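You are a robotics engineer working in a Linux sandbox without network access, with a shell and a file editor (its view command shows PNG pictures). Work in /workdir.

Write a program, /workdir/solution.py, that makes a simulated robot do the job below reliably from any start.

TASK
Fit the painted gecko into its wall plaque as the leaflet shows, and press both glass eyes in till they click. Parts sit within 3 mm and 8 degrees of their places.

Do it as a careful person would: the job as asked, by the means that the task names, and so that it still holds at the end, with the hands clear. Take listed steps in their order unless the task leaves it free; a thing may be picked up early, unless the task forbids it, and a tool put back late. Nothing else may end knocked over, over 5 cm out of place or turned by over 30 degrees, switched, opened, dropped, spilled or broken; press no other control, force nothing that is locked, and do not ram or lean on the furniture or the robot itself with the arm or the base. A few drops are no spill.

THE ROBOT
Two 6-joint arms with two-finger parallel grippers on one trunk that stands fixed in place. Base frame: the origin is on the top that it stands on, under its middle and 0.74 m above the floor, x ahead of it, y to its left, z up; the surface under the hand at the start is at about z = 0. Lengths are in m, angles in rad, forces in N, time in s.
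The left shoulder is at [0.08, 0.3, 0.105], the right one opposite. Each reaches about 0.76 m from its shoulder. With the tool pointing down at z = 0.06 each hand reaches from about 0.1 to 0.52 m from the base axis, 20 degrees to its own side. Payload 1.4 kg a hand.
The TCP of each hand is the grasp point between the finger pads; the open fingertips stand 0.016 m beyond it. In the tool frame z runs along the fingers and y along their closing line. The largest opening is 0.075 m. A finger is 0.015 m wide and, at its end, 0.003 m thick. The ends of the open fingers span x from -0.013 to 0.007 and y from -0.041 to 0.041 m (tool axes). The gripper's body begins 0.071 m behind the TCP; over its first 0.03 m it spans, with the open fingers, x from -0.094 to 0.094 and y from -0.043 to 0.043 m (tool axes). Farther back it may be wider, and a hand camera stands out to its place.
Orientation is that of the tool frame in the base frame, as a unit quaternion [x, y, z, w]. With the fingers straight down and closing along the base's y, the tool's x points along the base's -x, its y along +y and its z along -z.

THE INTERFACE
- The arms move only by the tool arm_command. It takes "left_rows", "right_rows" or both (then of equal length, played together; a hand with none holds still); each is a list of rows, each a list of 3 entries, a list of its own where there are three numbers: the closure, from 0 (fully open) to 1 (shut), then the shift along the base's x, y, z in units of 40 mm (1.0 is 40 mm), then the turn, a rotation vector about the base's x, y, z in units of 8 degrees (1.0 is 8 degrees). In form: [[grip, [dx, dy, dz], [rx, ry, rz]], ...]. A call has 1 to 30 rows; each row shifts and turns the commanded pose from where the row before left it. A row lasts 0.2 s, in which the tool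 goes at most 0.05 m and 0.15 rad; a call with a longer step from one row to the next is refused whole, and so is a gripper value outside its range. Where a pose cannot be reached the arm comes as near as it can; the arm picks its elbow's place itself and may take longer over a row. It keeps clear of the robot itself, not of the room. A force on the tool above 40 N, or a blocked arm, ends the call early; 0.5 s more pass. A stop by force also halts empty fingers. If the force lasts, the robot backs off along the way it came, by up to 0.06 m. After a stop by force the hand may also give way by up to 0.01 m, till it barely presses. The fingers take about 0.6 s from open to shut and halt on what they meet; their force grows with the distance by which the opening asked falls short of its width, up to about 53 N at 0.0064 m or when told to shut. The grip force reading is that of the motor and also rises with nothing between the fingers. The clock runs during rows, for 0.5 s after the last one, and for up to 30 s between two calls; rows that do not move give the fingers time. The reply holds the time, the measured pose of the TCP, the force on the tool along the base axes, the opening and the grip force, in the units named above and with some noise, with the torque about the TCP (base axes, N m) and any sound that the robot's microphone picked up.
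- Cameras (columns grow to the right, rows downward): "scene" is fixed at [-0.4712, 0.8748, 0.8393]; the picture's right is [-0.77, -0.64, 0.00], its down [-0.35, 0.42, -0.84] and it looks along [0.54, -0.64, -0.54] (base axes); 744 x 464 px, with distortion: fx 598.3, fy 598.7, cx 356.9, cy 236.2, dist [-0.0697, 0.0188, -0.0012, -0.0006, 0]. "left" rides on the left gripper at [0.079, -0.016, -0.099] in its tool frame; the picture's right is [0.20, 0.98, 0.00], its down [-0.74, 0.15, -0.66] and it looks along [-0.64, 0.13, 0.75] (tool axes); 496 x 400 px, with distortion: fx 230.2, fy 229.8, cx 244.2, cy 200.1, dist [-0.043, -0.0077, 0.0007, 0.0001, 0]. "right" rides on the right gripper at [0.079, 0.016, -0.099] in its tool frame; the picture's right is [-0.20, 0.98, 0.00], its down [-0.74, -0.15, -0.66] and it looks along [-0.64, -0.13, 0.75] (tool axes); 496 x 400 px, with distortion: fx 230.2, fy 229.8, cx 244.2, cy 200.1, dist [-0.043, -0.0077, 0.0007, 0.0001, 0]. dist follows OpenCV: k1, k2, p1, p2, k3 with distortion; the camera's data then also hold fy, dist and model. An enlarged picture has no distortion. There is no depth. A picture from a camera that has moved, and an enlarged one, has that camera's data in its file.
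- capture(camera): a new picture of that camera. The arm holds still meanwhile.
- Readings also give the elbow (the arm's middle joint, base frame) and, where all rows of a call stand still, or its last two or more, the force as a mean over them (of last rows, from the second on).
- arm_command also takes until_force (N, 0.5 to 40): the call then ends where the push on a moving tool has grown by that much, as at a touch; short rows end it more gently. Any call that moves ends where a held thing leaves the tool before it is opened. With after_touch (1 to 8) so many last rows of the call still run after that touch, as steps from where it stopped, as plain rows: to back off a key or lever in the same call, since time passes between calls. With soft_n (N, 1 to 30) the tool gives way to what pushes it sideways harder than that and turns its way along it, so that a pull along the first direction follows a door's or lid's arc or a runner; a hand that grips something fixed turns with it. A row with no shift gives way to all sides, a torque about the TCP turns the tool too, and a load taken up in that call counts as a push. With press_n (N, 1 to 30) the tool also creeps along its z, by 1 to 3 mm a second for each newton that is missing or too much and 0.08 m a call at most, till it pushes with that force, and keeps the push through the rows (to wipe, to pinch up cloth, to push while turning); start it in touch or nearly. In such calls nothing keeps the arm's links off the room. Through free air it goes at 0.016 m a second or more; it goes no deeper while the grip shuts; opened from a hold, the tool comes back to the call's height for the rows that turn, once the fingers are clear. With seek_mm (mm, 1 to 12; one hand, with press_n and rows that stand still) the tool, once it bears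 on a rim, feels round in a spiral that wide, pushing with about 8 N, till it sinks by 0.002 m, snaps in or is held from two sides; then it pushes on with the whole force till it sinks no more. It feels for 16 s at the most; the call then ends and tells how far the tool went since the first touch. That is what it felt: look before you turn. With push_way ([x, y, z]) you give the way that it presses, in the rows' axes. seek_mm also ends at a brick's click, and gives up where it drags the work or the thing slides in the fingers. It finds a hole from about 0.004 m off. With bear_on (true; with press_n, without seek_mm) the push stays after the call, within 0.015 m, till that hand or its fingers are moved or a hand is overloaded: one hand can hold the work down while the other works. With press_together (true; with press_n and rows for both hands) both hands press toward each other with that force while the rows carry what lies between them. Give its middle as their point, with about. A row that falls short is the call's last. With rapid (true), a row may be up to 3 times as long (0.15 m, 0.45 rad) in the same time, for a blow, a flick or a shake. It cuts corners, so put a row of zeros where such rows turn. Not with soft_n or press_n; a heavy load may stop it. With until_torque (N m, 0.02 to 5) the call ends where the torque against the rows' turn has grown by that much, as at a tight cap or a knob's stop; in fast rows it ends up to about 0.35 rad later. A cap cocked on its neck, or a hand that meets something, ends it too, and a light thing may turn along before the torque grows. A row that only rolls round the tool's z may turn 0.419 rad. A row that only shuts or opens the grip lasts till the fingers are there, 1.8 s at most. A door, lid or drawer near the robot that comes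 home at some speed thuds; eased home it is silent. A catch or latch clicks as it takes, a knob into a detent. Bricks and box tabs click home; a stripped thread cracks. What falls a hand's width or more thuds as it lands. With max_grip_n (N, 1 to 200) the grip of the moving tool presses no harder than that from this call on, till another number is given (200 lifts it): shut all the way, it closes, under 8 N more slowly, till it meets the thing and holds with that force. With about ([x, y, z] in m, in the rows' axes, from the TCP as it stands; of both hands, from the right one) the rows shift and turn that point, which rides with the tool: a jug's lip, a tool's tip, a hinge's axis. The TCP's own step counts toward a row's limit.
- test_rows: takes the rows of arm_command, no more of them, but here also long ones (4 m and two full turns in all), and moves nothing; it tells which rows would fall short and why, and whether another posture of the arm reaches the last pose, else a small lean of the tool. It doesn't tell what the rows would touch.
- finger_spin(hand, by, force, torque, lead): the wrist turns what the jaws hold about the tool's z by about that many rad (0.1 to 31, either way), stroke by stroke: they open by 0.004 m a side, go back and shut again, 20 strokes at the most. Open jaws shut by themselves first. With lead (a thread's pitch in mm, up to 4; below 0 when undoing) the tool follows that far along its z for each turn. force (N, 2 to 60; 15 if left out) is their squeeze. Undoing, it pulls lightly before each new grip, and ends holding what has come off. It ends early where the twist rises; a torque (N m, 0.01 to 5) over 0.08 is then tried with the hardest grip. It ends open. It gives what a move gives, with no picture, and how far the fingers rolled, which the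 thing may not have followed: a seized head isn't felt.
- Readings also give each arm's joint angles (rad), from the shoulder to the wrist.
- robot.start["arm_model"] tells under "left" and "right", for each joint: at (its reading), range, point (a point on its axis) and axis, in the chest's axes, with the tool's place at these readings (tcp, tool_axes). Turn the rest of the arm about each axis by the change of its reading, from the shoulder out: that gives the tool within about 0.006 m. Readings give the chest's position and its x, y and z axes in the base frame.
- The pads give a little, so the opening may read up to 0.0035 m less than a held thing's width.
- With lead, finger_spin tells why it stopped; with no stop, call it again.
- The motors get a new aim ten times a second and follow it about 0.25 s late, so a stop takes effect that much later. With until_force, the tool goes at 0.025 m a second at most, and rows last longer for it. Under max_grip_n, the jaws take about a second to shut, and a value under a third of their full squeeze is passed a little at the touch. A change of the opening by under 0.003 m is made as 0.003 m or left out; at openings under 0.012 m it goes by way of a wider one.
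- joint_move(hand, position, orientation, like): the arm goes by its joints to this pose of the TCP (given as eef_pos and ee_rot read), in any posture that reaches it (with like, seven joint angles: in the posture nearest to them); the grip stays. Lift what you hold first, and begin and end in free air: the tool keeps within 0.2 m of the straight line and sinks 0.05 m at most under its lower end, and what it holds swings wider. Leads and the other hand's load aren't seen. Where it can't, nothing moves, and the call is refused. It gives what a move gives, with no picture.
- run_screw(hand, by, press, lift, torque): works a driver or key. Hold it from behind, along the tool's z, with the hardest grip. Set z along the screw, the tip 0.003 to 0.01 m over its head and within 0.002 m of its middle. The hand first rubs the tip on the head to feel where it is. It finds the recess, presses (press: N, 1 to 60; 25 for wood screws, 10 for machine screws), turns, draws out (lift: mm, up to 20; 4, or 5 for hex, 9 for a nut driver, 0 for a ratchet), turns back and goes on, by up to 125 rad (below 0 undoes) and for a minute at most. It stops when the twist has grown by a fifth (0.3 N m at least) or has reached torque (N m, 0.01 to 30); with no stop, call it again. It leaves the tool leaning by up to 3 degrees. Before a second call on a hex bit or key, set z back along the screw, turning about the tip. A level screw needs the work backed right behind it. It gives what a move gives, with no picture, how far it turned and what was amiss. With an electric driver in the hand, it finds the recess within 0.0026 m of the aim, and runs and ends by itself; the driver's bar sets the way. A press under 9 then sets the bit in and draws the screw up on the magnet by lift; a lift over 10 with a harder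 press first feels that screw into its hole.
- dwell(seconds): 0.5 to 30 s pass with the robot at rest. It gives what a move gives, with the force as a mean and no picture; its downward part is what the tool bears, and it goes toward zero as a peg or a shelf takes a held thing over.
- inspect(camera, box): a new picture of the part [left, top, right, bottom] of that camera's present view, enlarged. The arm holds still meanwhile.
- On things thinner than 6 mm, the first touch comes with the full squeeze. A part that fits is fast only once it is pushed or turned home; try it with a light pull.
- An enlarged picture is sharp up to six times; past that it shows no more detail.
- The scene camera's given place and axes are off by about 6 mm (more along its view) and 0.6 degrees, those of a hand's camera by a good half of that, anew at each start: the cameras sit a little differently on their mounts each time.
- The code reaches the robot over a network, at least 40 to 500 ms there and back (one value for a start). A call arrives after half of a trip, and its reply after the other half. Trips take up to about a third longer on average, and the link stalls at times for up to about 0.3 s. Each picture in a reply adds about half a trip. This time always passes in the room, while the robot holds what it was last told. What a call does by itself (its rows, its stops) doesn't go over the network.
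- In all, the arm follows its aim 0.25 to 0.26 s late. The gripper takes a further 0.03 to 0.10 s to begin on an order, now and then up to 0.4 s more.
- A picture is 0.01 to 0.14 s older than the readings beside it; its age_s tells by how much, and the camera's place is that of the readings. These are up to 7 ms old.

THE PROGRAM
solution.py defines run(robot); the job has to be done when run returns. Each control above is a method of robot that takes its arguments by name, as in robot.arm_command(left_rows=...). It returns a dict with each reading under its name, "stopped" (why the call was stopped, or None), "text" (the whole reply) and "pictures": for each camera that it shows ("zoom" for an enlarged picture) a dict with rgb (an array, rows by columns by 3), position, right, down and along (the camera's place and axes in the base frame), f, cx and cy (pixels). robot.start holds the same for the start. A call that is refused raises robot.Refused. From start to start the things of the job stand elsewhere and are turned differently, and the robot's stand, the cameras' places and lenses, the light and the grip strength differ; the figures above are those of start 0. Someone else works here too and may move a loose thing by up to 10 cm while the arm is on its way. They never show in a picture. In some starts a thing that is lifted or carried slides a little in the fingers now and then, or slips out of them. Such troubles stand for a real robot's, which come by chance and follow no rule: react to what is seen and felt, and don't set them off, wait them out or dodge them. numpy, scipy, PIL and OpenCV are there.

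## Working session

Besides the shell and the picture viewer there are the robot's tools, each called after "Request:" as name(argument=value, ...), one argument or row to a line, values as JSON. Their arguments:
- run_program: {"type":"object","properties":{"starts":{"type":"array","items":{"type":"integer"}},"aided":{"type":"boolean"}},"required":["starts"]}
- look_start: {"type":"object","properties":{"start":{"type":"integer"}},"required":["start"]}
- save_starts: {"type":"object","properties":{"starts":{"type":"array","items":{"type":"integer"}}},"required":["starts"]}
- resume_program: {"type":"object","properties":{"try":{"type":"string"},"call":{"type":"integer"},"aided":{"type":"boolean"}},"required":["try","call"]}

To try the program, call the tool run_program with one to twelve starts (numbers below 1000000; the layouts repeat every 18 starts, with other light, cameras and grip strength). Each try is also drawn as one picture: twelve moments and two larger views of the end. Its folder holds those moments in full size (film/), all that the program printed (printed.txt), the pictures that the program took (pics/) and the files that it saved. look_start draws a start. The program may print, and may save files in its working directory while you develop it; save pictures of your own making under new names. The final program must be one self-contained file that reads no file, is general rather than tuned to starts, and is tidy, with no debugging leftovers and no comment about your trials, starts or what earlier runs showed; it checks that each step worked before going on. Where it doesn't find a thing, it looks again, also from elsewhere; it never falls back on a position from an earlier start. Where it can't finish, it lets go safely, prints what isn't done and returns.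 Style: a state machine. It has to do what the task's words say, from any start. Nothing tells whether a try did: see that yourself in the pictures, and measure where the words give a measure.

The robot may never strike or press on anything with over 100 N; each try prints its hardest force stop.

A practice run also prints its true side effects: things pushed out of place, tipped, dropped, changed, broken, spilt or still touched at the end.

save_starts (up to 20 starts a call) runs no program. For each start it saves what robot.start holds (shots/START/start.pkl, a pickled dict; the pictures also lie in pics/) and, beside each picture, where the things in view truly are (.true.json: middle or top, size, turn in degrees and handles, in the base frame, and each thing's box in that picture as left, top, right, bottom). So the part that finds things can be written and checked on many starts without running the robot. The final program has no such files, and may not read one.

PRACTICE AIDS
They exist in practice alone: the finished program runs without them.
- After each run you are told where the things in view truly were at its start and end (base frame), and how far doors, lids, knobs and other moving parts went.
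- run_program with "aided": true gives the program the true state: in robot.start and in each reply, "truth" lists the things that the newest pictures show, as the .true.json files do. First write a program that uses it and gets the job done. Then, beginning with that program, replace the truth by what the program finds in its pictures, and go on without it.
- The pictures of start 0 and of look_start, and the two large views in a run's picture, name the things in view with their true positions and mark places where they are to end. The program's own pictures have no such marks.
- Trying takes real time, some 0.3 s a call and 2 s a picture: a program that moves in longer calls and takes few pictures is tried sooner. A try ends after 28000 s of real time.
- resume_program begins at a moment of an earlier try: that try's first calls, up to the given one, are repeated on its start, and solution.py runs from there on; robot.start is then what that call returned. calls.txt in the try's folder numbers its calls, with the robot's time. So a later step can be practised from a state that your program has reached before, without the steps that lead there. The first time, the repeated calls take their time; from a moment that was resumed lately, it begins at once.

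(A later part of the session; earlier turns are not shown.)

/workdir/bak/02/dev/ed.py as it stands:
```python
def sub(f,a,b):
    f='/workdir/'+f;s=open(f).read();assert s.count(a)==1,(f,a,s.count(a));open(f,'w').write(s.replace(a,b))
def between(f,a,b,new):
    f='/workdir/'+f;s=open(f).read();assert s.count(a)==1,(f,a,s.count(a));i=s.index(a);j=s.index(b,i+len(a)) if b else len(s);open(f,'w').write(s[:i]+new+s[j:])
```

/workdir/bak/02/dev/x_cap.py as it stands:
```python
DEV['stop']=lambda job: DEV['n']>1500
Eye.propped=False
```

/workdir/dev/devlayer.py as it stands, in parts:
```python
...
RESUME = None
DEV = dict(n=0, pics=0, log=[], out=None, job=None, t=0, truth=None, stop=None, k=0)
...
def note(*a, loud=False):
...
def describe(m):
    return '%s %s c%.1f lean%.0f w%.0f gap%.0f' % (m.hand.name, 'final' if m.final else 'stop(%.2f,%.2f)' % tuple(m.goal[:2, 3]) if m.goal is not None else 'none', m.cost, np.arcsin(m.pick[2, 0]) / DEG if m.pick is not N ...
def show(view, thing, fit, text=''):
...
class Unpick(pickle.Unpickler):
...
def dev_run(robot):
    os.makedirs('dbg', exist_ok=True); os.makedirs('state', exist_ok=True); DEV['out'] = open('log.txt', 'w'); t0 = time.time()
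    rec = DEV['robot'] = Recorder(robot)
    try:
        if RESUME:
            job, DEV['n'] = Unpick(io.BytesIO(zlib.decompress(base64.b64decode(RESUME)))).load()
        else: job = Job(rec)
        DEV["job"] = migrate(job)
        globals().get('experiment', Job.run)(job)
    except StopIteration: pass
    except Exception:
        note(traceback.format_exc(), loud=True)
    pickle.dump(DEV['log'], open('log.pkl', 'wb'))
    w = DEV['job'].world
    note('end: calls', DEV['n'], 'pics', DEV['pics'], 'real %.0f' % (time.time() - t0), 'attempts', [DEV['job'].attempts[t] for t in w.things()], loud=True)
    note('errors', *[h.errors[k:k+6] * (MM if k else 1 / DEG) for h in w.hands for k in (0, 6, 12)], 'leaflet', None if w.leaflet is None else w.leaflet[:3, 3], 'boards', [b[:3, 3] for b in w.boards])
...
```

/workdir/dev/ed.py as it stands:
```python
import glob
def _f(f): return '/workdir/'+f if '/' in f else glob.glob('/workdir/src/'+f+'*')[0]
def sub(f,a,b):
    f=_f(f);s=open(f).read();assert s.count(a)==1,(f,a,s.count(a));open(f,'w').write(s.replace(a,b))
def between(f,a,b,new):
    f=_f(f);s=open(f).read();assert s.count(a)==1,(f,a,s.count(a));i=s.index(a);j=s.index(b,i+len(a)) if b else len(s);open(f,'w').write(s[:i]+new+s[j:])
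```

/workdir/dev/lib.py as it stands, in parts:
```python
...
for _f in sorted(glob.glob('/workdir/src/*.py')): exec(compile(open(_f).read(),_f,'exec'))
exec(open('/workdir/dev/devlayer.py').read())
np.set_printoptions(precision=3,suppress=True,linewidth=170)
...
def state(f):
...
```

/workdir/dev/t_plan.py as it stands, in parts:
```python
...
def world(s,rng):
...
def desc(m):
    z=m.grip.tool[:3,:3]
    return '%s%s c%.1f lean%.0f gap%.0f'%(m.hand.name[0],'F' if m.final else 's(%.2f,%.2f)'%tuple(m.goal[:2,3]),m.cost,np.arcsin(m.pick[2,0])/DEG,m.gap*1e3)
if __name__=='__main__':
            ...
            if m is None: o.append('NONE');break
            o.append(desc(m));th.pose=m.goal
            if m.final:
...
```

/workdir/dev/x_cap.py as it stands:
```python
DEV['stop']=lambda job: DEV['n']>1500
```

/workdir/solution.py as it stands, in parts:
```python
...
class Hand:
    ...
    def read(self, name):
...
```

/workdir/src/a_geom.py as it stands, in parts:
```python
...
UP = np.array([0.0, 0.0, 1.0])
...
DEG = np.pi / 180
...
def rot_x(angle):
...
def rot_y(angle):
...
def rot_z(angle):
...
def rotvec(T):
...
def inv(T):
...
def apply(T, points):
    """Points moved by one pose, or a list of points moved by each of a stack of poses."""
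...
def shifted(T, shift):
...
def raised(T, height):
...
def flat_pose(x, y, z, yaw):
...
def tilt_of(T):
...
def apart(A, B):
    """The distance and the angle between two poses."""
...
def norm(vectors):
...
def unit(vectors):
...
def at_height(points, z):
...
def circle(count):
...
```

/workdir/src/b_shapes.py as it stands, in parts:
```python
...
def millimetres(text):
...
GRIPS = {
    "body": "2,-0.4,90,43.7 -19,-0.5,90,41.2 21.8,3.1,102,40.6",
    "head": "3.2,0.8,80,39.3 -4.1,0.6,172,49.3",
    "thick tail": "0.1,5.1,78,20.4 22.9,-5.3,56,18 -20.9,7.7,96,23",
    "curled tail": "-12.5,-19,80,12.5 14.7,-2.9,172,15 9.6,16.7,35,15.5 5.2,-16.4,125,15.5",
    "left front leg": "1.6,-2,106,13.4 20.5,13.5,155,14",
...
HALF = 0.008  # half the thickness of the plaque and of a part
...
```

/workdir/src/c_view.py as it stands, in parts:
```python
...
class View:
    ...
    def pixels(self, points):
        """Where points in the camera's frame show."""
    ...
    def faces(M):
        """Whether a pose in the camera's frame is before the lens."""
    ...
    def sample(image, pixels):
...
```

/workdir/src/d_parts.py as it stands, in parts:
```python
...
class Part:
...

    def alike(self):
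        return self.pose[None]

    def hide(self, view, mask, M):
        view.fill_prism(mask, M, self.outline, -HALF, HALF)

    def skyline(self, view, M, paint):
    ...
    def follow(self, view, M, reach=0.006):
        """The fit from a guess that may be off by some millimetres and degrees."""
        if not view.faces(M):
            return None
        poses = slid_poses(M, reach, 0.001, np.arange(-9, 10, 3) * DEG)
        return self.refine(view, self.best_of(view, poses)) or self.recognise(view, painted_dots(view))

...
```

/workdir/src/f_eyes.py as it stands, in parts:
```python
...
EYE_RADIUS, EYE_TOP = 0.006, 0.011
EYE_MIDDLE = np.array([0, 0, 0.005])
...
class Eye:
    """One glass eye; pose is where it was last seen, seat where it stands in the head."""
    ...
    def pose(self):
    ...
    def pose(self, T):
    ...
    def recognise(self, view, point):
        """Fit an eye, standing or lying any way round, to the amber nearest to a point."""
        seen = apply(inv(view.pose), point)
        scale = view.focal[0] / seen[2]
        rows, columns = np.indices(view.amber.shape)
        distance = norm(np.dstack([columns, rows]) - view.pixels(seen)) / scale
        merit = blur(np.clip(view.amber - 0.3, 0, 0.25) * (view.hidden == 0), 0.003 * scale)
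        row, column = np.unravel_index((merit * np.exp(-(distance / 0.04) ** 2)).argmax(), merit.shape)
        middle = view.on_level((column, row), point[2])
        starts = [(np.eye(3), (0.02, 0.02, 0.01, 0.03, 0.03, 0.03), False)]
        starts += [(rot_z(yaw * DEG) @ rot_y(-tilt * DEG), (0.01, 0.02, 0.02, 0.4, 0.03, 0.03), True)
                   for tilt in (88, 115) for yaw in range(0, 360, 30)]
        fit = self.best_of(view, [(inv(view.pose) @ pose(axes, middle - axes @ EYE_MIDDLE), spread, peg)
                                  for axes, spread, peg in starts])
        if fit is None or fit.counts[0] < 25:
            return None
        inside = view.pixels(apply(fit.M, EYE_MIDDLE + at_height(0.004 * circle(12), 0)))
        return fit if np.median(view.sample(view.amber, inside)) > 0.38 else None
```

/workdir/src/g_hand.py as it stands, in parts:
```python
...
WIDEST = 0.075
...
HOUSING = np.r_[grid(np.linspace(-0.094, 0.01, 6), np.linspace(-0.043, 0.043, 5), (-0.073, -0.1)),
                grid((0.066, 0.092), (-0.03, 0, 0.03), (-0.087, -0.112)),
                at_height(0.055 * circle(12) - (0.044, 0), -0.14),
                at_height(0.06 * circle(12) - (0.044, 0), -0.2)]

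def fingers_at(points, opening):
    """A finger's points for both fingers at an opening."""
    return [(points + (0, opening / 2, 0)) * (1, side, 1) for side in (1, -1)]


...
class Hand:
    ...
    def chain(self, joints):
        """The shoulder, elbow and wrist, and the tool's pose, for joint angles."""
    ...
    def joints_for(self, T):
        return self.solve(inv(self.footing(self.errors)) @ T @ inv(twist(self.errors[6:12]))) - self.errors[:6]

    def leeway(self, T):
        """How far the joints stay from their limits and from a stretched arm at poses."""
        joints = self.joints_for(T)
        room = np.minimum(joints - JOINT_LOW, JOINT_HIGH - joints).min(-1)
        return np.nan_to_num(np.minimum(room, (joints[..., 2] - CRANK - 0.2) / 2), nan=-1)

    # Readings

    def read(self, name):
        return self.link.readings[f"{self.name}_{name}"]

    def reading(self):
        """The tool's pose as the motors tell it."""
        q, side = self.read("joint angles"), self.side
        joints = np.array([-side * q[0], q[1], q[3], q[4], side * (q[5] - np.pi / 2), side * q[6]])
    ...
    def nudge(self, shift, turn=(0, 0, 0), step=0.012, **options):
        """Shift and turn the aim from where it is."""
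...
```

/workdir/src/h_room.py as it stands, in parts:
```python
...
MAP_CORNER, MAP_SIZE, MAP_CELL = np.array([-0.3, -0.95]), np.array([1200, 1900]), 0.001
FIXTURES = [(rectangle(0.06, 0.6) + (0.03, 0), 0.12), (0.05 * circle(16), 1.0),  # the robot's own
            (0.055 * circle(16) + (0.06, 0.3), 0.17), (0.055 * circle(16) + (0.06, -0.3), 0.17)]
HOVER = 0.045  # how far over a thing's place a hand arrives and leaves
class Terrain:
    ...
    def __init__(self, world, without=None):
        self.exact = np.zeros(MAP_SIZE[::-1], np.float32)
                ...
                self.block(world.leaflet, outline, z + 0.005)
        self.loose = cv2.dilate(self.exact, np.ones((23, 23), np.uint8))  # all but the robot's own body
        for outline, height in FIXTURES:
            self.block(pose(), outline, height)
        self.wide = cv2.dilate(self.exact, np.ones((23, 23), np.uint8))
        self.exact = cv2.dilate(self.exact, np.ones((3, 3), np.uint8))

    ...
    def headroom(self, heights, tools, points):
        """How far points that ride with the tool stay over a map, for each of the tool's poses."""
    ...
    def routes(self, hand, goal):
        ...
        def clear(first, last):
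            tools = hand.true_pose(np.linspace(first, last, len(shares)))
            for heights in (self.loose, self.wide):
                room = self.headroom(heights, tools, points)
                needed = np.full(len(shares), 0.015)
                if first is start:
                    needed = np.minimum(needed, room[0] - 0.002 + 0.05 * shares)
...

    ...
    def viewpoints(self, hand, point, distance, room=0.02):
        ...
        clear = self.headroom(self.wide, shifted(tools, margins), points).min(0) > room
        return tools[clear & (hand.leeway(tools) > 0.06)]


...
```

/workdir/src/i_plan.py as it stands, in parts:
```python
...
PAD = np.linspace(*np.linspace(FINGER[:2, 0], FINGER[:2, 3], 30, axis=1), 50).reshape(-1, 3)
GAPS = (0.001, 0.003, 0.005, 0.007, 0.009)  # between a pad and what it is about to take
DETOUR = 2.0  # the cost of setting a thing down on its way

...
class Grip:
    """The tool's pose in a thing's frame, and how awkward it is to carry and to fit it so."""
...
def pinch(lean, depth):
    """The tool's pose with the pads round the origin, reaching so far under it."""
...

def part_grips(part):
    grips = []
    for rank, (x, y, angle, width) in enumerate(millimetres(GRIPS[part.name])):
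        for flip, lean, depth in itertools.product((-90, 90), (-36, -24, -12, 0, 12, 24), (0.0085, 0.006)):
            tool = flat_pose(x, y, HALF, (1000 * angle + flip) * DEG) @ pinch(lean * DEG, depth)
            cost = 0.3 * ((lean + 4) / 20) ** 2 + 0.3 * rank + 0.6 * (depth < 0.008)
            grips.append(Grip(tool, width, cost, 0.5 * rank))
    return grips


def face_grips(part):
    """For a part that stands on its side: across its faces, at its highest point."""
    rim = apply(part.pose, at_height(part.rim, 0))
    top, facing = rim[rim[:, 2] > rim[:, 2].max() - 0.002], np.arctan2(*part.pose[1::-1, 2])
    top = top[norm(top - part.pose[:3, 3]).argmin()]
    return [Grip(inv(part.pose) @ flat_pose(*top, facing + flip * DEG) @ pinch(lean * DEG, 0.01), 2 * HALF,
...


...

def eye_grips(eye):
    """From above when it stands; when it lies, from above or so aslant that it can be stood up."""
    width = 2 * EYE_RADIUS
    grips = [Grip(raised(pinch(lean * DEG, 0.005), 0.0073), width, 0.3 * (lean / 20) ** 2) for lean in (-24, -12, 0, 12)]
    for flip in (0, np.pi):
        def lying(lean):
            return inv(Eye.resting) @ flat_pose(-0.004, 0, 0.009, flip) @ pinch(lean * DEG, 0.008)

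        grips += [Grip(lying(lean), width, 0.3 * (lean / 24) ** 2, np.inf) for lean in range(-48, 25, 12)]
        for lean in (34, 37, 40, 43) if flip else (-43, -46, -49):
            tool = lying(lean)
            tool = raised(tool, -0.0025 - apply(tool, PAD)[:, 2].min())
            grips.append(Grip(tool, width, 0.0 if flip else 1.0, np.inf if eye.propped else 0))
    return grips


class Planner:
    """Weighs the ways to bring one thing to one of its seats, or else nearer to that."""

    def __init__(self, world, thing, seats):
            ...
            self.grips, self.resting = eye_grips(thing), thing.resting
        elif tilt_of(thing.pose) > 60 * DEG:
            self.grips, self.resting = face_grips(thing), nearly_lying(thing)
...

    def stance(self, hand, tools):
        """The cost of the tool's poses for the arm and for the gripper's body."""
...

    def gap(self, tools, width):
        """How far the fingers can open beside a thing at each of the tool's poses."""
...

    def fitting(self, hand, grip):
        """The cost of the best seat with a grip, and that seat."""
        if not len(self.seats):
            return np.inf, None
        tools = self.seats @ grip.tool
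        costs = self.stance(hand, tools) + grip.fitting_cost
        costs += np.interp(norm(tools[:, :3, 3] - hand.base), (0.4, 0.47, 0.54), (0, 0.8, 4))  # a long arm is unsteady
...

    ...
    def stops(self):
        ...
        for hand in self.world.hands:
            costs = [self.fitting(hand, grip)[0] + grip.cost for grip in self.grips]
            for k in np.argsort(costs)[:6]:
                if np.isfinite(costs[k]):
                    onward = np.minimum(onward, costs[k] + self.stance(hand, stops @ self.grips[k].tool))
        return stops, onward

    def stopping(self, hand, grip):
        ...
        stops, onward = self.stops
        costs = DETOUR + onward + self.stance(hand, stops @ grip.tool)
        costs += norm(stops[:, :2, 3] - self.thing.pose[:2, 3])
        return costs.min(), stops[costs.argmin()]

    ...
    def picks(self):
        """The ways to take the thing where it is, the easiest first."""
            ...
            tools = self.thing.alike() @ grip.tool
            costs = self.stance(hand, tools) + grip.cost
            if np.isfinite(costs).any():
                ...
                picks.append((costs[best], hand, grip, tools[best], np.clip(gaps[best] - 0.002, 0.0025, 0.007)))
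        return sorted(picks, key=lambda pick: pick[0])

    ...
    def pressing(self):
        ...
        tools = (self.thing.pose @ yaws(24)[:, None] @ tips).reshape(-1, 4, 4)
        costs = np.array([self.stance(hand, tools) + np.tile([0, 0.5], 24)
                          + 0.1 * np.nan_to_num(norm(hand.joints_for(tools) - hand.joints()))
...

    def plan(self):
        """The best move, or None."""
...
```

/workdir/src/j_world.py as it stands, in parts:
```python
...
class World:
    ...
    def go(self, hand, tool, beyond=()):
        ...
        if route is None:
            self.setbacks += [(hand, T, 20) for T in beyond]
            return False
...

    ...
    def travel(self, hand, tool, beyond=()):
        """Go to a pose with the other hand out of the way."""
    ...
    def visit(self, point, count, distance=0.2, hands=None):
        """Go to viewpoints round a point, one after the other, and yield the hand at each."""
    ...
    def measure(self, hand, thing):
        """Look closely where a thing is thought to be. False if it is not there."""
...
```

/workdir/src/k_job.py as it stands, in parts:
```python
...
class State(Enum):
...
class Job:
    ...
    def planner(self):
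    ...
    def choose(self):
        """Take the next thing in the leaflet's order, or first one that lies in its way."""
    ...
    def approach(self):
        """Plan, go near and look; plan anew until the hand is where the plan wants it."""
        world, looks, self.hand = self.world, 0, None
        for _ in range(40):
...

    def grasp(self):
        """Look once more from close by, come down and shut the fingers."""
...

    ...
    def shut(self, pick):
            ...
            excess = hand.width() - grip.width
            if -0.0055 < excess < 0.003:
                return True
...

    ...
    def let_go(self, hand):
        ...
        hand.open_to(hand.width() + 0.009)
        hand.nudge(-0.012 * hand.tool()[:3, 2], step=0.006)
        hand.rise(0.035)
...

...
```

View /workdir/v/a.png

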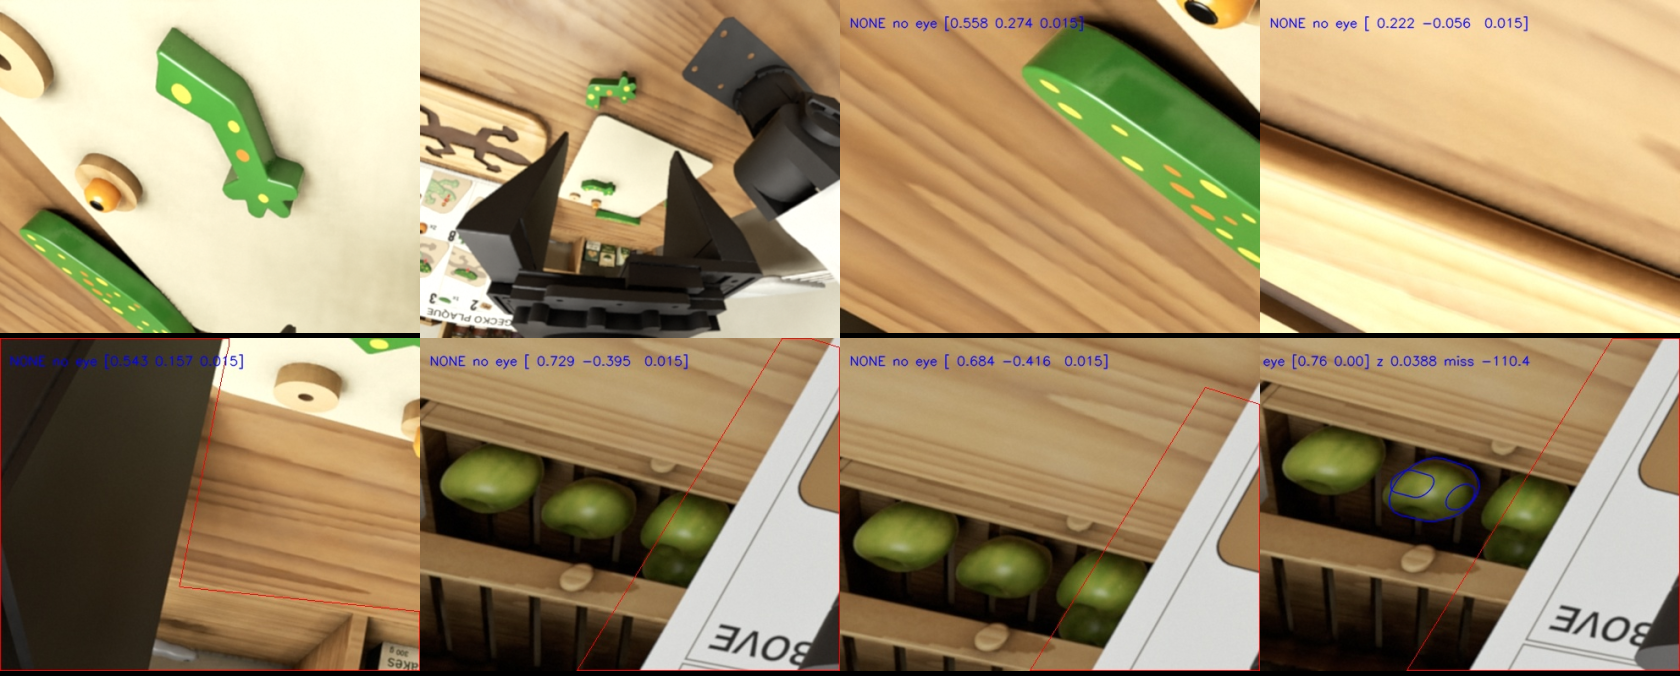

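```bash
cd /workdir; cat > dev/e1.py <<'E'
from ed import *
sub('f_eyes','''        if fit is None or fit.counts[0] < 25:
            return None
        inside = view.pixels(apply(fit.M, EYE_MIDDLE + at_height(0.004 * circle(12), 0)))
        return fit if np.median(view.sample(view.amber, inside)) > 0.38 else None
''','''        if fit is None or fit.counts[0] < 25 or abs(fit.M[2, 3] / seen[2] - 1) > 0.3:
            return None
        inside = view.pixels(apply(fit.M, EYE_MIDDLE + at_height(0.004 * circle(12), 0)))
        amber, leaf = (np.median(view.sample(channel, inside)) for channel in (view.amber, view.leaf))
        return fit if amber > 0.38 and leaf < -10 else None
''')
# self clearance
sub('g_hand','''

def fingers_at(points, opening):''','''
# What the robot keeps apart: the left gripper as balls (middle, radius) in the tool's frame, and
# boxes (middle, half size) for its stand in the base frame and for the upper arm from the shoulder
BALLS = millimetres("-28,-25,-72,64 -37,22,-81,67 -79,-41,-98,45 66,-17,-130,42")
STAND = millimetres("0,300,0,77,84,63 0,-300,0,77,84,63 0,0,0,63,300,0 0,0,0,5,5,999")
UPPER_ARM_BOX = millimetres("0,0,130,36,5,125")[0]


def outside_box(points, box):
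    beyond = abs(points - box[:3]) - box[3:]
    return norm(np.maximum(beyond, 0)) + np.minimum(beyond.max(-1), 0)


def fingers_at(points, opening):''')
sub('g_hand','''    # Readings
''','''    def clearance(self, tools, opening):
        """Roughly how far the gripper and its load stay from the robot's stand and upper arm."""
        load = self.load()[::5]
        middles = np.vstack([BALLS[:, :3] * (1, self.side, 1), *fingers_at(millimetres("-4,5,-22"), opening), load])
        radii = np.r_[BALLS[:, 3], 0.034, 0.034, np.zeros(len(load))]
        joints, placed = self.joints_for(tools), apply(tools, middles)
        upper_arm = pose(rot_z(joints[..., 0]) @ rot_y(joints[..., 1]), self.chain(joints)[0][0])
        gaps = [outside_box(placed, box) for box in STAND] + [outside_box(placed @ upper_arm[..., :3, :3]
                + inv(upper_arm)[..., None, :3, 3], UPPER_ARM_BOX)]
        return (np.min(gaps, 0) - radii).min(-1)

    # Readings
''')
sub('g_hand','''        joints, placed = self.joints_for(tools), apply(tools, middles)
        upper_arm = pose(rot_z(joints[..., 0]) @ rot_y(joints[..., 1]), self.chain(joints)[0][0])
        gaps = [outside_box(placed, box) for box in STAND] + [outside_box(placed @ upper_arm[..., :3, :3]
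                + inv(upper_arm)[..., None, :3, 3], UPPER_ARM_BOX)]
''','''        joints = self.joints_for(tools)
        upper_arm = pose(rot_z(joints[..., 0]) @ rot_y(joints[..., 1]), self.chain(joints)[0][0])
        gaps = [outside_box(apply(tools, middles), box) for box in STAND]
        gaps.append(outside_box(apply(inv(upper_arm) @ tools, middles), UPPER_ARM_BOX))
''')
between('h_room','FIXTURES = ','HOVER = ','')
between('h_room','        self.loose = cv2.dilate','        self.wide = ','')
between('h_room','''            for heights in (self.loose, self.wide):''','''                if first is start:''','''            for room in (self.headroom(self.wide, tools, points), hand.clearance(tools, hand.opening)):
                needed = np.full(len(shares), 0.015)
''')
sub('h_room','''        return tools[clear & (hand.leeway(tools) > 0.06)]''','''        return tools[clear & (hand.leeway(tools) > 0.06) & (hand.clearance(tools, WIDEST) > 0.015)]''')
# planner
between('i_plan','def part_grips(part):','def face_grips','''def part_grips(part):
    """Across its sides; canted ones serve where the tool cannot stand square to a tilted part."""
    grips = []
    for rank, (x, y, angle, width) in enumerate(millimetres(GRIPS[part.name])):
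        for flip, lean, (cant, depth) in itertools.product((-90, 90), LEANS, STYLES):
            sine, cosine = abs(np.sin(cant * DEG)), np.cos(cant * DEG)
            fingers = raised(pinch(lean * DEG, depth + 0.35 * width * sine), HALF)
            tool = flat_pose(x, y, 0, (1000 * angle + flip) * DEG) @ pose(rot_x(cant * DEG)) @ fingers
            cost = 0.3 * ((lean + 4) / 20) ** 2 + 0.3 * rank + 0.6 * (depth < 0.008) + 9 * sine
            if width * sine < 0.012:
                grips.append(Grip(tool, width * cosine + 2 * HALF * sine, cost, 0.5 * rank))
    return grips


''')
sub('i_plan','DETOUR = 2.0','''LEANS = (-36, -24, -12, 0, 12, 24)  # of the tool about the fingers' closing line, in degrees
STYLES = [(0, 0.0085), (0, 0.006)] + [(cant, 0.0075) for cant in (-24, -10, 10, 24)]  # cant and depth of a grip
DETOUR = 2.0''')
between('i_plan','def eye_grips(eye):','class Planner:','''def eye_grips(eye):
    """From above when it stands; when it lies, from any side, or so aslant that it can be stood up."""
    def lying(skew, lean):
        return inv(Eye.resting) @ flat_pose(-0.004, 0, 0.009, skew * DEG) @ pinch(lean * DEG, 0.008)

    width = 2 * EYE_RADIUS
    grips = [Grip(raised(pinch(lean * DEG, 0.005), 0.0073), width, 0.3 * (lean / 20) ** 2) for lean in LEANS[1:-1]]
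    for skew, lean in itertools.product(range(0, 360, 30), (-48, *LEANS)):
        span = apply(inv(lying(skew, lean)), Eye.corners)[:, 1]
        tool = lying(skew, lean) @ pose(position=(0, (span.min() + span.max()) / 2, 0))
        grips.append(Grip(tool, np.ptp(span), 0.3 * (lean / 24) ** 2 + 2 * abs(np.sin(skew * DEG)), np.inf))
    for lean in (34, 37, 40, 43, -43, -46, -49):
        tool = lying(180 * (lean > 0), lean)
        tool = raised(tool, -0.0025 - apply(tool, PAD)[:, 2].min())
        grips.append(Grip(tool, width, float(lean < 0), np.inf if eye.propped else 0))
    return grips


''')
sub('i_plan','''        elif tilt_of(thing.pose) > 60 * DEG:''','''        elif thing.on_edge():''')
between('i_plan','''    def stance(self, hand, tools):''','''    def gap(self''','''    def stance(self, hand, tools, grip):
        """The cost of the tool's poses for the arm and for the gripper's body."""
        leeway = np.minimum(hand.leeway(tools), hand.leeway(raised(tools, HOVER)))
        costs = np.where(leeway > 0.03, 0.03 / np.maximum(leeway - 0.02, 0.01), np.inf)
        within = np.isfinite(costs)
        if not within.any():
            return costs
        room = self.terrain.headroom(self.terrain.wide, tools[within], HOUSING)
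        costs[within] += np.where(room > 0.003, 0.003 / np.maximum(room, 0.003), np.inf)
        clearance = np.min([hand.clearance(raised(tools[within], z), grip.width + 0.014) for z in (0, HOVER)], 0)
        costs[within] += np.interp(clearance, (-0.015, -0.005, 0.005, 0.025), (20, 7, 2, 0), left=np.inf)
        for failed_hand, tool, cost in self.world.setbacks:
            if failed_hand is hand:
                costs[(norm(tools[:, :3, 3] - tool[:3, 3]) < 0.02) & (norm(rotvec(inv(tool) @ tools)) < 0.15)] += cost
        return costs

''')
sub('i_plan','''        if not len(self.seats):
            return np.inf, None''','''        if not len(self.seats) or np.isinf(grip.fitting_cost):
            return np.inf, None''')
sub('i_plan','self.stance(hand, tools) + grip.fitting_cost','self.stance(hand, tools, grip) + grip.fitting_cost')
sub('i_plan','''            costs = [self.fitting(hand, grip)[0] + grip.cost for grip in self.grips]
            for k in np.argsort(costs)[:6]:
                if np.isfinite(costs[k]):
                    onward = np.minimum(onward, costs[k] + self.stance(hand, stops @ self.grips[k].tool))
''','''            grips = [(self.fitting(hand, grip)[0] + grip.cost, grip) for grip in self.grips if grip.cost < 2]
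            for cost, grip in sorted(grips, key=lambda pair: pair[0])[:6]:
                if np.isfinite(cost):
                    onward = np.minimum(onward, cost + self.stance(hand, stops @ grip.tool, grip))
''')
sub('i_plan','self.stance(hand, stops @ grip.tool)\n        costs +=','self.stance(hand, stops @ grip.tool, grip)\n        costs +=')
sub('i_plan','self.stance(hand, tools) + grip.cost','self.stance(hand, tools, grip) + grip.cost')
sub('i_plan','self.stance(hand, tools) + np.tile','self.stance(hand, tools, Grip(tips, 0, 0)) + np.tile')
sub('i_plan','''        return sorted(picks, key=lambda pick: pick[0])''','''        return sorted((pick for pick in picks if np.isfinite(pick[0])), key=lambda pick: pick[0])''')
sub('d_parts','''    def alike(self):
        return self.pose[None]
''','''    def alike(self):
        return self.pose[None]

    def on_edge(self):
        return tilt_of(self.pose) > 60 * DEG
''')
sub('d_parts','''        if not view.faces(M):
            return None
        poses = slid''','''        if not view.faces(M) or unit(inv(M)[:3, 3])[2] < 0.25:
            return None
        poses = slid''')
sub('j_world','[(hand, T, 20) for T in beyond]','[(hand, T, 50) for T in beyond]')
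between('k_job','''        world, looks, self.hand = self.world, 0, None''','''    def grasp(self):''','''        world, thing, looks, self.hand = self.world, self.thing, 0, None
        edgewise = thing in world.parts and thing.on_edge()  # then it shows nothing to measure from above
        if edgewise and not any(world.measure(hand, thing) for hand in world.visit(thing.pose[:3, 3], 5)):
            return State.SEARCH
        for _ in range(20):
            move = self.move = self.planner().plan()
            note("plan", self.thing.name, move and describe(move))  # DEV
            if move is None or looks > 4:
                break
            hand, opening = move.hand, move.grip.width + 2 * move.gap
            hover = shifted(move.pick, HOVER * UP + 0.025 * move.pick[:3, 0] * (1, 1, 0))
            if hand.leeway(hover) < 0.03 or hand.clearance(hover, opening) < 0.015:
                hover = raised(move.pick, HOVER)
            if self.hand is hand and np.less(apart(hand.tool(), hover), (0.02, 0.1 + 0.05 * looks)).all():
                return State.GRASP
            hand.opening = min(opening + 0.01, WIDEST)
            if world.travel(hand, hover, [move.pick]):
                self.hand, looks = hand, looks + 1
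                if not world.measure(hand, thing) and not edgewise:
                    break
        return State.SEARCH

''')
sub('k_job','if -0.0055 < excess < 0.003:','if -0.45 * grip.width < excess < 0.003:')
sub('k_job','hand.nudge(-0.012 * hand.tool()[:3, 2], step=0.006)','hand.nudge(-0.016 * hand.tool()[:3, 2], step=0.006)')
sub('dev/devlayer.py',"'%s %s c%.1f lean%.0f w%.0f gap%.0f'","'%s %s c%.1f lean%.0f w%.0f gap%.0f gc%.1f'")
sub('dev/devlayer.py',"m.grip.width * 1e3, m.gap * 1e3)","m.grip.width * 1e3, m.gap * 1e3, m.grip.cost)")
sub('dev/t_plan.py',"return '%s%s c%.1f lean%.0f gap%.0f'%(","return '%s%s c%.1f g%.1f cl%.0f'%(")
sub('dev/t_plan.py',"np.arcsin(m.pick[2,0])/DEG,m.gap*1e3)","m.grip.cost,min(99,m.hand.clearance(m.pick,m.grip.width+.014)*1e3))")
sub('dev/t_plan.py',"            o.append(desc(m));","            o.append(desc(m) if m.cost>4.5 else '.');")
E
python3 dev/e1.py; (python3 dev/t_plan.py 0 1 2 3 4 5 6 7 8 > v/p1.txt 2>&1 &  python3 dev/t_plan.py 9 10 11 12 13 14 15 16 17 > v/p2.txt 2>&1; wait); cat v/p1.txt v/p2.txt
```

```text
0 3.7s body: . > . | head: . | tt: . | cc: . | lf: . | rf: . | lh: . | rh: . | eye: . > . | eye: .
1 2.7s body: . | head: . | tt: . | cc: . | lf: . | rf: . | lh: . | rh: . | eye: . | eye: .
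2 4.1s body: . | head: . | tt: . | cc: . > . | lf: . | rf: . | lh: . | rh: . | eye: . | eye: .
3 5.9s body: . > . | head: . > . | tt: . | cc: . > . | lf: . | rf: . | lh: . | rh: . > . | eye: . | eye: .
4 4.4s body: . | head: . > . | tt: . > . | cc: . | lf: . | rf: . | lh: . | rh: . | eye: ls(0.32,0.22) c4.6 g1.7 cl99 > . | eye: .
5 3.2s body: . | head: . | tt: . | cc: . | lf: . | rf: . | lh: . | rh: . | eye: . > . | eye: .
6 5.0s body: . | head: . > . | tt: . | cc: . | lf: . | rf: . > . | lh: . | rh: . > . | eye: . > . | eye: .
7 5.2s body: . > . | head: . > . | tt: . | cc: . | lf: . | rf: . > . | lh: . | rh: . > . | eye: . | eye: .
8 3.9s body: . | head: . | tt: . | cc: . | lf: . | rf: . > . | lh: . | rh: . | eye: ls(0.26,0.28) c11.8 g0.0 cl99 > . | eye: .
9 3.7s body: . | head: . | tt: . | cc: . | lf: . | rf: . > . | lh: . | rh: . | eye: ls(0.40,0.26) c5.9 g2.7 cl99 > . | eye: .
10 3.6s body: . | head: . > . | tt: . | cc: . | lf: . | rf: . | lh: . | rh: . > .
11 4.9s body: . | head: . > . | tt: . > . | cc: . | lf: . | rf: . > . | lh: . | rh: . | eye: . > . | eye: .
12 3.6s body: . | head: . | tt: . | cc: . | lf: . | rf: . > . | lh: . | rh: . | eye: . | eye: .
13 2.8s body: . | head: . | tt: . | cc: . | lf: . | rf: . | lh: . | rh: . | eye: . | eye: .
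14 5.2s body: . | head: . | tt: . > . | cc: . | lf: . | rf: . > . | lh: . | rh: . > . | eye: . > . | eye: .
15 5.3s body: . | head: . | tt: . | cc: . | lf: . | rf: . > . | lh: . | rh: . > . | eye: . > . | eye: .
16 4.2s body: . | head: . | tt: . | cc: . | lf: . | rf: . > . | lh: . | rh: . | eye: . > . | eye: .
17 3.8s body: lF c5.0 g2.4 cl99 | head: . > . | tt: . | cc: . | lf: . | rf: . > . | lh: . | rh: . | eye: .
```

```bash
cd /workdir; cat > dev/q.py <<'E'
from lib import *
for f in ['runs/020_start9/state/0085_APPROACH.pkl','runs/020_start10/state/0430_CHOOSE.pkl',sorted(glob.glob('runs/020_start8/state/030*'))[0]]:
    job=state(f)
    if job.state is State.CHOOSE: job.choose()
    w=job.world;w.setbacks=[];t0=time.time();p=job.planner();m=p.plan();print(f,job.thing.name,describe(m),time.time()-t0,m.hand.clearance(m.pick,m.grip.width+.014))
    for c,h,g,T,gap in p.picks()[:6]: print('  ',h.name,'%.1f %.1f'%(c,g.cost),T[:3,2],T[:3,0],round(h.clearance(T,g.width+.014)*1e3),gap)
E
python3 dev/q.py; ls runs/020_start8/state | sed -n 14,40p | tr '\n' ' '
```

```text
runs/020_start9/state/0085_APPROACH.pkl body left final c4.8 lean-0 w43 gap7 gc2.5 0.1726980209350586 0.18466120217321957
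   left 2.8 2.2 [-0.1   -0.009 -0.995] [ 0.031 -1.     0.006] 183 0.006999999999999999
   left 3.0 2.4 [-0.091 -0.216 -0.972] [ 0.051 -0.976  0.212] 183 0.006999999999999999
   left 3.0 2.2 [-0.1   -0.009 -0.995] [-0.031  1.    -0.006] 186 0.006999999999999999
   left 3.1 2.5 [-0.1   -0.009 -0.995] [ 0.031 -1.     0.006] 183 0.006999999999999999
   left 3.1 2.2 [-0.091 -0.216 -0.972] [-0.051  0.976 -0.212] 179 0.006999999999999999
   left 3.1 2.2 [-0.104  0.199 -0.974] [ 0.009 -0.979 -0.201] 180 0.006999999999999999
runs/020_start10/state/0430_CHOOSE.pkl eye left final c2.0 lean37 w12 gap7 gc0.0 0.18555283546447754 0.025440930211320614
   left 1.4 1.1 [-0.203 -0.047 -0.978] [-0.953 -0.22   0.208] 28 0.006999999999999999
   left 1.7 1.3 [-0.396 -0.092 -0.914] [-0.89  -0.206  0.407] 40 0.006999999999999999
   left 1.8 0.0 [-0.44  -0.411 -0.799] [-0.584 -0.545  0.602] 25 0.006999999999999999
   left 1.8 0.0 [-0.409 -0.382 -0.829] [-0.606 -0.566  0.559] 23 0.006999999999999999
   left 2.2 1.0 [ 0. -0. -1.] [-0.974 -0.225  0.   ] 17 0.006999999999999999
   left 2.5 2.0 [-0.389  0.119 -0.914] [-0.874  0.267  0.407] 27 0.006999999999999999
runs/020_start8/state/0301_RELEASE.pkl head left final c0.4 lean-12 w39 gap7 gc0.0 0.21257638931274414 0.1683996618513238
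   left 0.3 0.0 [ 0.005  0.    -1.   ] [0.154 0.988 0.001] 170 0.006999999999999999
   left 0.3 0.0 [-0.027 -0.205 -0.978] [ 0.152  0.966 -0.207] 168 0.006999999999999999
   left 0.3 0.0 [ 0.005  0.    -1.   ] [-0.154 -0.988 -0.001] 158 0.006999999999999999
   left 0.4 0.0 [ 0.037  0.205 -0.978] [-0.15  -0.966 -0.209] 157 0.006999999999999999
   left 0.5 0.2 [-0.027 -0.205 -0.978] [-0.152 -0.966  0.207] 157 0.006999999999999999
   left 0.5 0.3 [-0.058 -0.402 -0.914] [ 0.143  0.903 -0.406] 165 0.006999999999999999
0262_CARRY.pkl 0264_ALIGN.pkl 0268_INSERT.pkl 0272_RELEASE.pkl 0276_CHECK.pkl 0277_APPROACH.pkl 0277_CHOOSE.pkl 0280_GRASP.pkl 0291_CARRY.pkl 0293_ALIGN.pkl 0297_INSERT.pkl 0301_RELEASE.pkl 0305_CHECK.pkl 0306_APPROACH.pkl 0306_CHOOSE.pkl 0314_SEARCH.pkl 0441_APPROACH.pkl 0441_CHOOSE.pkl 0446_SEARCH.pkl 0499_APPROACH.pkl 0499_CHOOSE.pkl 0504_SEARCH.pkl 0557_APPROACH.pkl 0557_CHOOSE.pkl 0562_SEARCH.pkl 0571_APPROACH.pkl 0571_CHOOSE.pkl 
```

```bash
cd /workdir; cat dev/build.py
```

```text
"""build.py [final | dev [extra.py] [state.pkl]]"""
import sys,glob,base64,re
src=''.join(open(f).read() for f in sorted(glob.glob('/workdir/src/*.py')))
if sys.argv[1]=='final':
    src=''.join(l for l in src.splitlines(True) if not l.rstrip().endswith('# DEV'))
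else:
    src+=open('/workdir/dev/devlayer.py').read()
    for a in sys.argv[2:]:
        if a.endswith('.py'): src+='\n'+open(a).read()
        else: src+='\nRESUME=%r\n'%base64.b64encode(open(a,'rb').read()).decode()
compile(src,'solution.py','exec');open('/workdir/solution.py','w').write(src);print(len(src.splitlines()),'lines',len(src),'bytes')
```

```bash
cd /workdir; cat > dev/build.py <<'E'
"""build.py [final | dev [extra.py] [state.pkl ...]]"""
import sys,glob,base64,re
src=''.join(open(f).read() for f in sorted(glob.glob('/workdir/src/*.py')))
if sys.argv[1]=='final':
    src=''.join(l for l in src.splitlines(True) if not l.rstrip().endswith('# DEV'))
else:
    src+=open('/workdir/dev/devlayer.py').read()
    for a in sys.argv[2:]:
        if a.endswith('.py'): src+='\n'+open(a).read()
    states=[base64.b64encode(open(a,'rb').read()).decode() for a in sys.argv[2:] if a.endswith('.pkl')]
    if states: src+='\nRESUME=%r\n'%states
compile(src,'solution.py','exec');open('/workdir/solution.py','w').write(src);print(len(src.splitlines()),'lines',len(src),'bytes')
E
cat > dev/e1.py <<'E'
from ed import *
sub('dev/devlayer.py','''            job, DEV['n'] = Unpick(io.BytesIO(zlib.decompress(base64.b64decode(RESUME)))).load()
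''','''            states = [Unpick(io.BytesIO(zlib.decompress(base64.b64decode(r)))).load() for r in RESUME]
            job, DEV['n'] = min(states, key=lambda s: sum(norm(np.subtract(s[0].world.hands[0].link.readings[k], robot.start[k])) for k in ('left_eef_pos', 'right_eef_pos')))
''')
E
python3 dev/e1.py; python3 dev/build.py dev dev/x_cap.py runs/020_start9/state/0085_APPROACH.pkl runs/020_start10/state/0430_CHOOSE.pkl runs/020_start8/state/0306_CHOOSE.pkl
```

```text
2623 lines 773793 bytes
```

Request:
resume_program(
  try="020_start10",
  call=430,
  aided=true,
)

```text
start 10: the program ran to its end; ended at 643 s after 139 calls; force stops 0; side effects: none; picture: runs/022_start10/film.png
truly, at the start (base frame, m): gecko plaque middle [0.378, 0.103, 0.008], turned -87.0 degrees; gecko body middle [0.326, 0.518, 0.015], turned 129.0 degrees; gecko head middle [0.489, -0.258, 0.018], turned -154.0 degrees; thick tail piece middle [0.231, -0.243, 0.018], turned -124.0 degrees; curled tail piece middle [0.305, 0.339, 0.018], turned -76.0 degrees; right front leg middle [0.222, -0.116, 0.016], turned -116.0 degrees; left front leg middle [0.385, 0.354, 0.018], turned -105.0 degrees; right hind leg middle [0.191, 0.226, 0.008], turned 78.0 degrees; left hind leg middle [0.353, -0.156, 0.018], turned -60.0 degrees; left gecko board middle [0.36, 0.395, 0.009], turned -90.0 degrees; right gecko board middle [0.36, -0.195, 0.005], turned -90.0 degrees; gecko leaflet middle [0.627, 0.128, 0.133], turned -89.0 degrees
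truly, at the end (base frame, m): gecko plaque middle [0.378, 0.103, 0.008], turned -87.0 degrees; gecko body middle [0.375, 0.133, 0.018], turned -88.0 degrees; gecko head middle [0.379, 0.214, 0.018], turned -86.0 degrees; thick tail piece middle [0.385, 0.037, 0.018], turned -87.0 degrees; curled tail piece middle [0.348, 0.003, 0.018], turned -87.0 degrees; right front leg middle [0.421, 0.173, 0.018], turned -87.0 degrees; left front leg middle [0.332, 0.187, 0.018], turned -87.0 degrees; right hind leg middle [0.427, 0.095, 0.018], turned -87.0 degrees; left hind leg middle [0.339, 0.081, 0.018], turned -86.0 degrees; left gecko board middle [0.36, 0.395, 0.009], turned -90.0 degrees
504 t564 HEARD [heard: snap]
554 t628 HEARD [heard: snap]
The gecko is in its plaque and both eyes are pressed home.
569 t643 end: calls 569 pics 37 real 273 attempts [1 2 1 1 1 1 1 2 3 2]
```

Request:
resume_program(
  try="020_start8",
  call=306,
  aided=true,
)

```text
start 8: the program ran to its end; ended at 1018 s after 368 calls; force stops 0; side effects: none; picture: runs/023_start8/film.png
truly, at the start (base frame, m): gecko plaque middle [0.351, 0.058, 0.008], turned -90.0 degrees; gecko body middle [0.466, 0.415, 0.018], turned -16.0 degrees; gecko head middle [0.44, -0.151, 0.018], turned -44.0 degrees; thick tail piece middle [0.211, -0.153, 0.015], turned 64.0 degrees; curled tail piece middle [0.241, 0.488, 0.008], turned -22.0 degrees; right front leg middle [0.445, -0.328, 0.018], turned -52.0 degrees; left front leg middle [0.385, 0.304, 0.018], turned -105.0 degrees; right hind leg middle [0.19, 0.234, 0.008], turned 11.0 degrees; left hind leg middle [0.353, -0.206, 0.018], turned -60.0 degrees; glass eye middle [0.46, 0.325, 0.021], turned -90.0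 degrees; glass eye middle [0.348, 0.133, 0.016], turned 4.0 degrees; left gecko board middle [0.36, 0.345, 0.009], turned -90.0 degrees; right gecko board middle [0.36, -0.245, 0.005], turned -90.0 degrees; gecko leaflet middle [0.61, 0.043, 0.133], turned -91.0 degrees
truly, at the end (base frame, m): gecko plaque middle [0.351, 0.058, 0.008], turned -90.0 degrees; gecko body middle [0.35, 0.087, 0.018], turned -90.0 degrees; gecko head middle [0.358, 0.169, 0.018], turned -89.0 degrees; thick tail piece middle [0.355, -0.009, 0.018], turned -90.0 degrees; curled tail piece middle [0.314, -0.04, 0.018], turned -90.0 degrees; right front leg middle [0.398, 0.125, 0.018], turned -90.0 degrees; left front leg middle [0.31, 0.144, 0.018], turned -90.0 degrees; right hind leg middle [0.4, 0.047, 0.018], turned -90.0 degrees; left hind leg middle [0.31, 0.038, 0.018], turned -90.0 degrees; glass eye middle [0.37, 0.169, 0.029], turned 94.0 degrees; glass eye middle [0.349, 0.169, 0.029], turned -175.0 degrees; left gecko board middle [0.36, 0.345, 0.009], turned -90.0 degrees
596 t901 HEARD [heard: snap]
659 t999 HEARD [heard: snap]
The gecko is in its plaque and both eyes are pressed home.
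674 t1018 end: calls 674 pics 102 real 668 attempts [1 1 2 1 1 2 1 1 2 3]
```

```bash
cd /workdir; ls runs | tail -4; grep -v "saw\|offset\|hold change\|calibrate\|SEAT\|go " runs/023_start8/log.txt | head -42 | cut -c1-170; echo; grep "plan\|==\|width\|onward\|PEG\|go " runs/022_start10/log.txt | head -50 | cut -c1-150
```

```text
020_start9
021_start10
022_start10
023_start8
306 t0 == CHOOSE head
306 t0 == APPROACH thick tail
309 t454   MISS 001 thick tail NONE 
312 t461   MISS 002 thick tail NONE 
315 t465 plan thick tail right stop(0.18,0.00) c12.4 lean0 w16 gap7 gc0.0
320 t478   MISS 004 thick tail NONE 
320 t478 plan thick tail right stop(0.18,0.00) c12.3 lean0 w16 gap7 gc0.0
320 t478 == GRASP thick tail
322 t480   MISS 005 thick tail NONE 
322 t480 second look failed
322 t480 correction [0.00 -0.00 -0.00 0.00 0.00 0.00]
324 t484 at pick [-0.0206 -0.1641 -0.4391] [0.16 -0.05 0.44 -0.24 -0.20 -0.05]
325 t485 width 0.0154 0.0160
327 t487   MISS 006 thick tail NONE 
327 t487 == CARRY thick tail
327 t487 onward right stop(0.18,0.00) c12.2 lean0 w16 gap0 gc0.0
329 t493 == SET_DOWN thick tail
330 t493   MISS 007 thick tail NONE 
332 t497 == RELEASE thick tail
336 t503 == CHECK thick tail
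337 t503   MISS 008 thick tail NONE 
337 t503 == SEARCH thick tail
341 t507 == CHOOSE thick tail
341 t507 == APPROACH thick tail
341 t507 plan thick tail left final c0.7 lean-12 w20 gap7 gc0.0
346 t521 plan thick tail left final c0.6 lean-12 w20 gap7 gc0.0
346 t521 == GRASP thick tail
348 t524 correction [-0.75 0.55 0.06 -0.03 0.00 -0.14]
353 t531 at pick [-0.49 -0.05 -0.81] [0.65 0.06 0.69 -0.22 0.07 -0.02]
354 t532 width 0.0195 0.0204
356 t534 == CARRY thick tail
356 t534 onward left final c0.4 lean0 w20 gap0 gc0.0
358 t539 == ALIGN thick tail
362 t544 == INSERT thick tail
366 t548 TAPS thick tail left 1
366 t548 == RELEASE thick tail
370 t554 == CHECK thick tail
371 t554 == CHOOSE thick tail
371 t554 == APPROACH curled tail
371 t554 plan curled tail left final c0.4 lean-12 w12 gap7 gc0.0
374 t560 plan curled tail left final c0.3 lean-12 w12 gap7 gc0.0
374 t560 == GRASP curled tail

430 t0 == CHOOSE right hind leg
430 t0 == APPROACH eye
430 t0 plan eye left final c2.0 lean37 w12 gap7 gc0.0
434 t0 go left [0.1543 0.2194 0.0620] None
434 t0 plan eye left stop(0.16,0.12) c4.0 lean12 w14 gap7 gc1.1
435 t0 go left [0.1487 0.2134 0.0618] 1
437 t476 plan eye left stop(0.16,0.12) c3.9 lean12 w14 gap7 gc1.1
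437 t476 == GRASP eye
443 t485 width 0.0129 0.0139
445 t486 == CARRY eye
445 t486 onward left stop(0.16,0.12) c2.6 lean0 w14 gap0 gc0.0
446 t486 go left [0.1618 0.1231 0.0572] 1
447 t489 == SET_DOWN eye
452 t495 == RELEASE eye
456 t500 == CHECK eye
457 t500 == CHOOSE eye
457 t500 == APPROACH eye
457 t500 plan eye left final c0.6 lean37 w12 gap7 gc0.0
458 t500 go left [0.1581 0.1155 0.0620] 1
460 t503 plan eye left final c0.4 lean37 w12 gap7 gc0.0
460 t503 == GRASP eye
466 t512 width 0.0111 0.0120
468 t514 == CARRY eye
468 t514 onward left final c0.2 lean0 w12 gap0 gc0.0
469 t514 go left [0.3745 0.2081 0.0795] 3
470 t520 == ALIGN eye
474 t524 == PEG eye
488 t542 PEG left [0.00 0.00] at [0.57 1.22 9.15] to [1.29 1.02 4.62] -1.7277
488 t542 == RELEASE eye
492 t548 == CHECK eye
493 t548 == CHOOSE eye
493 t548 == PRESS eye
494 t548 go left [0.3832 0.2132 0.0739] 3
507 t569 == CHOOSE eye
507 t569 == APPROACH eye
507 t569 plan eye left final c0.5 lean-12 w12 gap7 gc0.1
508 t569 go left [0.4508 0.3737 0.0825] 1
510 t573 plan eye left final c0.3 lean-12 w12 gap7 gc0.1
510 t573 == GRASP eye
518 t583 width 0.0114 0.0120
520 t584 == CARRY eye
520 t584 onward left final c0.1 lean0 w12 gap0 gc0.0
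521 t584 go left [0.4033 0.2126 0.0863] 1
522 t587 == ALIGN eye
526 t591 == PEG eye
538 t605 PEG left [0.00 0.00] at [1.61 -0.31 7.70] to [1.52 0.35 0.88] -3.8918
538 t605 == RELEASE eye
542 t611 == CHECK eye
543 t611 == CHOOSE eye
543 t611 == PRESS eye
```

```bash
cd /workdir; python3 dev/build.py dev dev/x_cap.py
```

```text
2621 lines 131532 bytes
```

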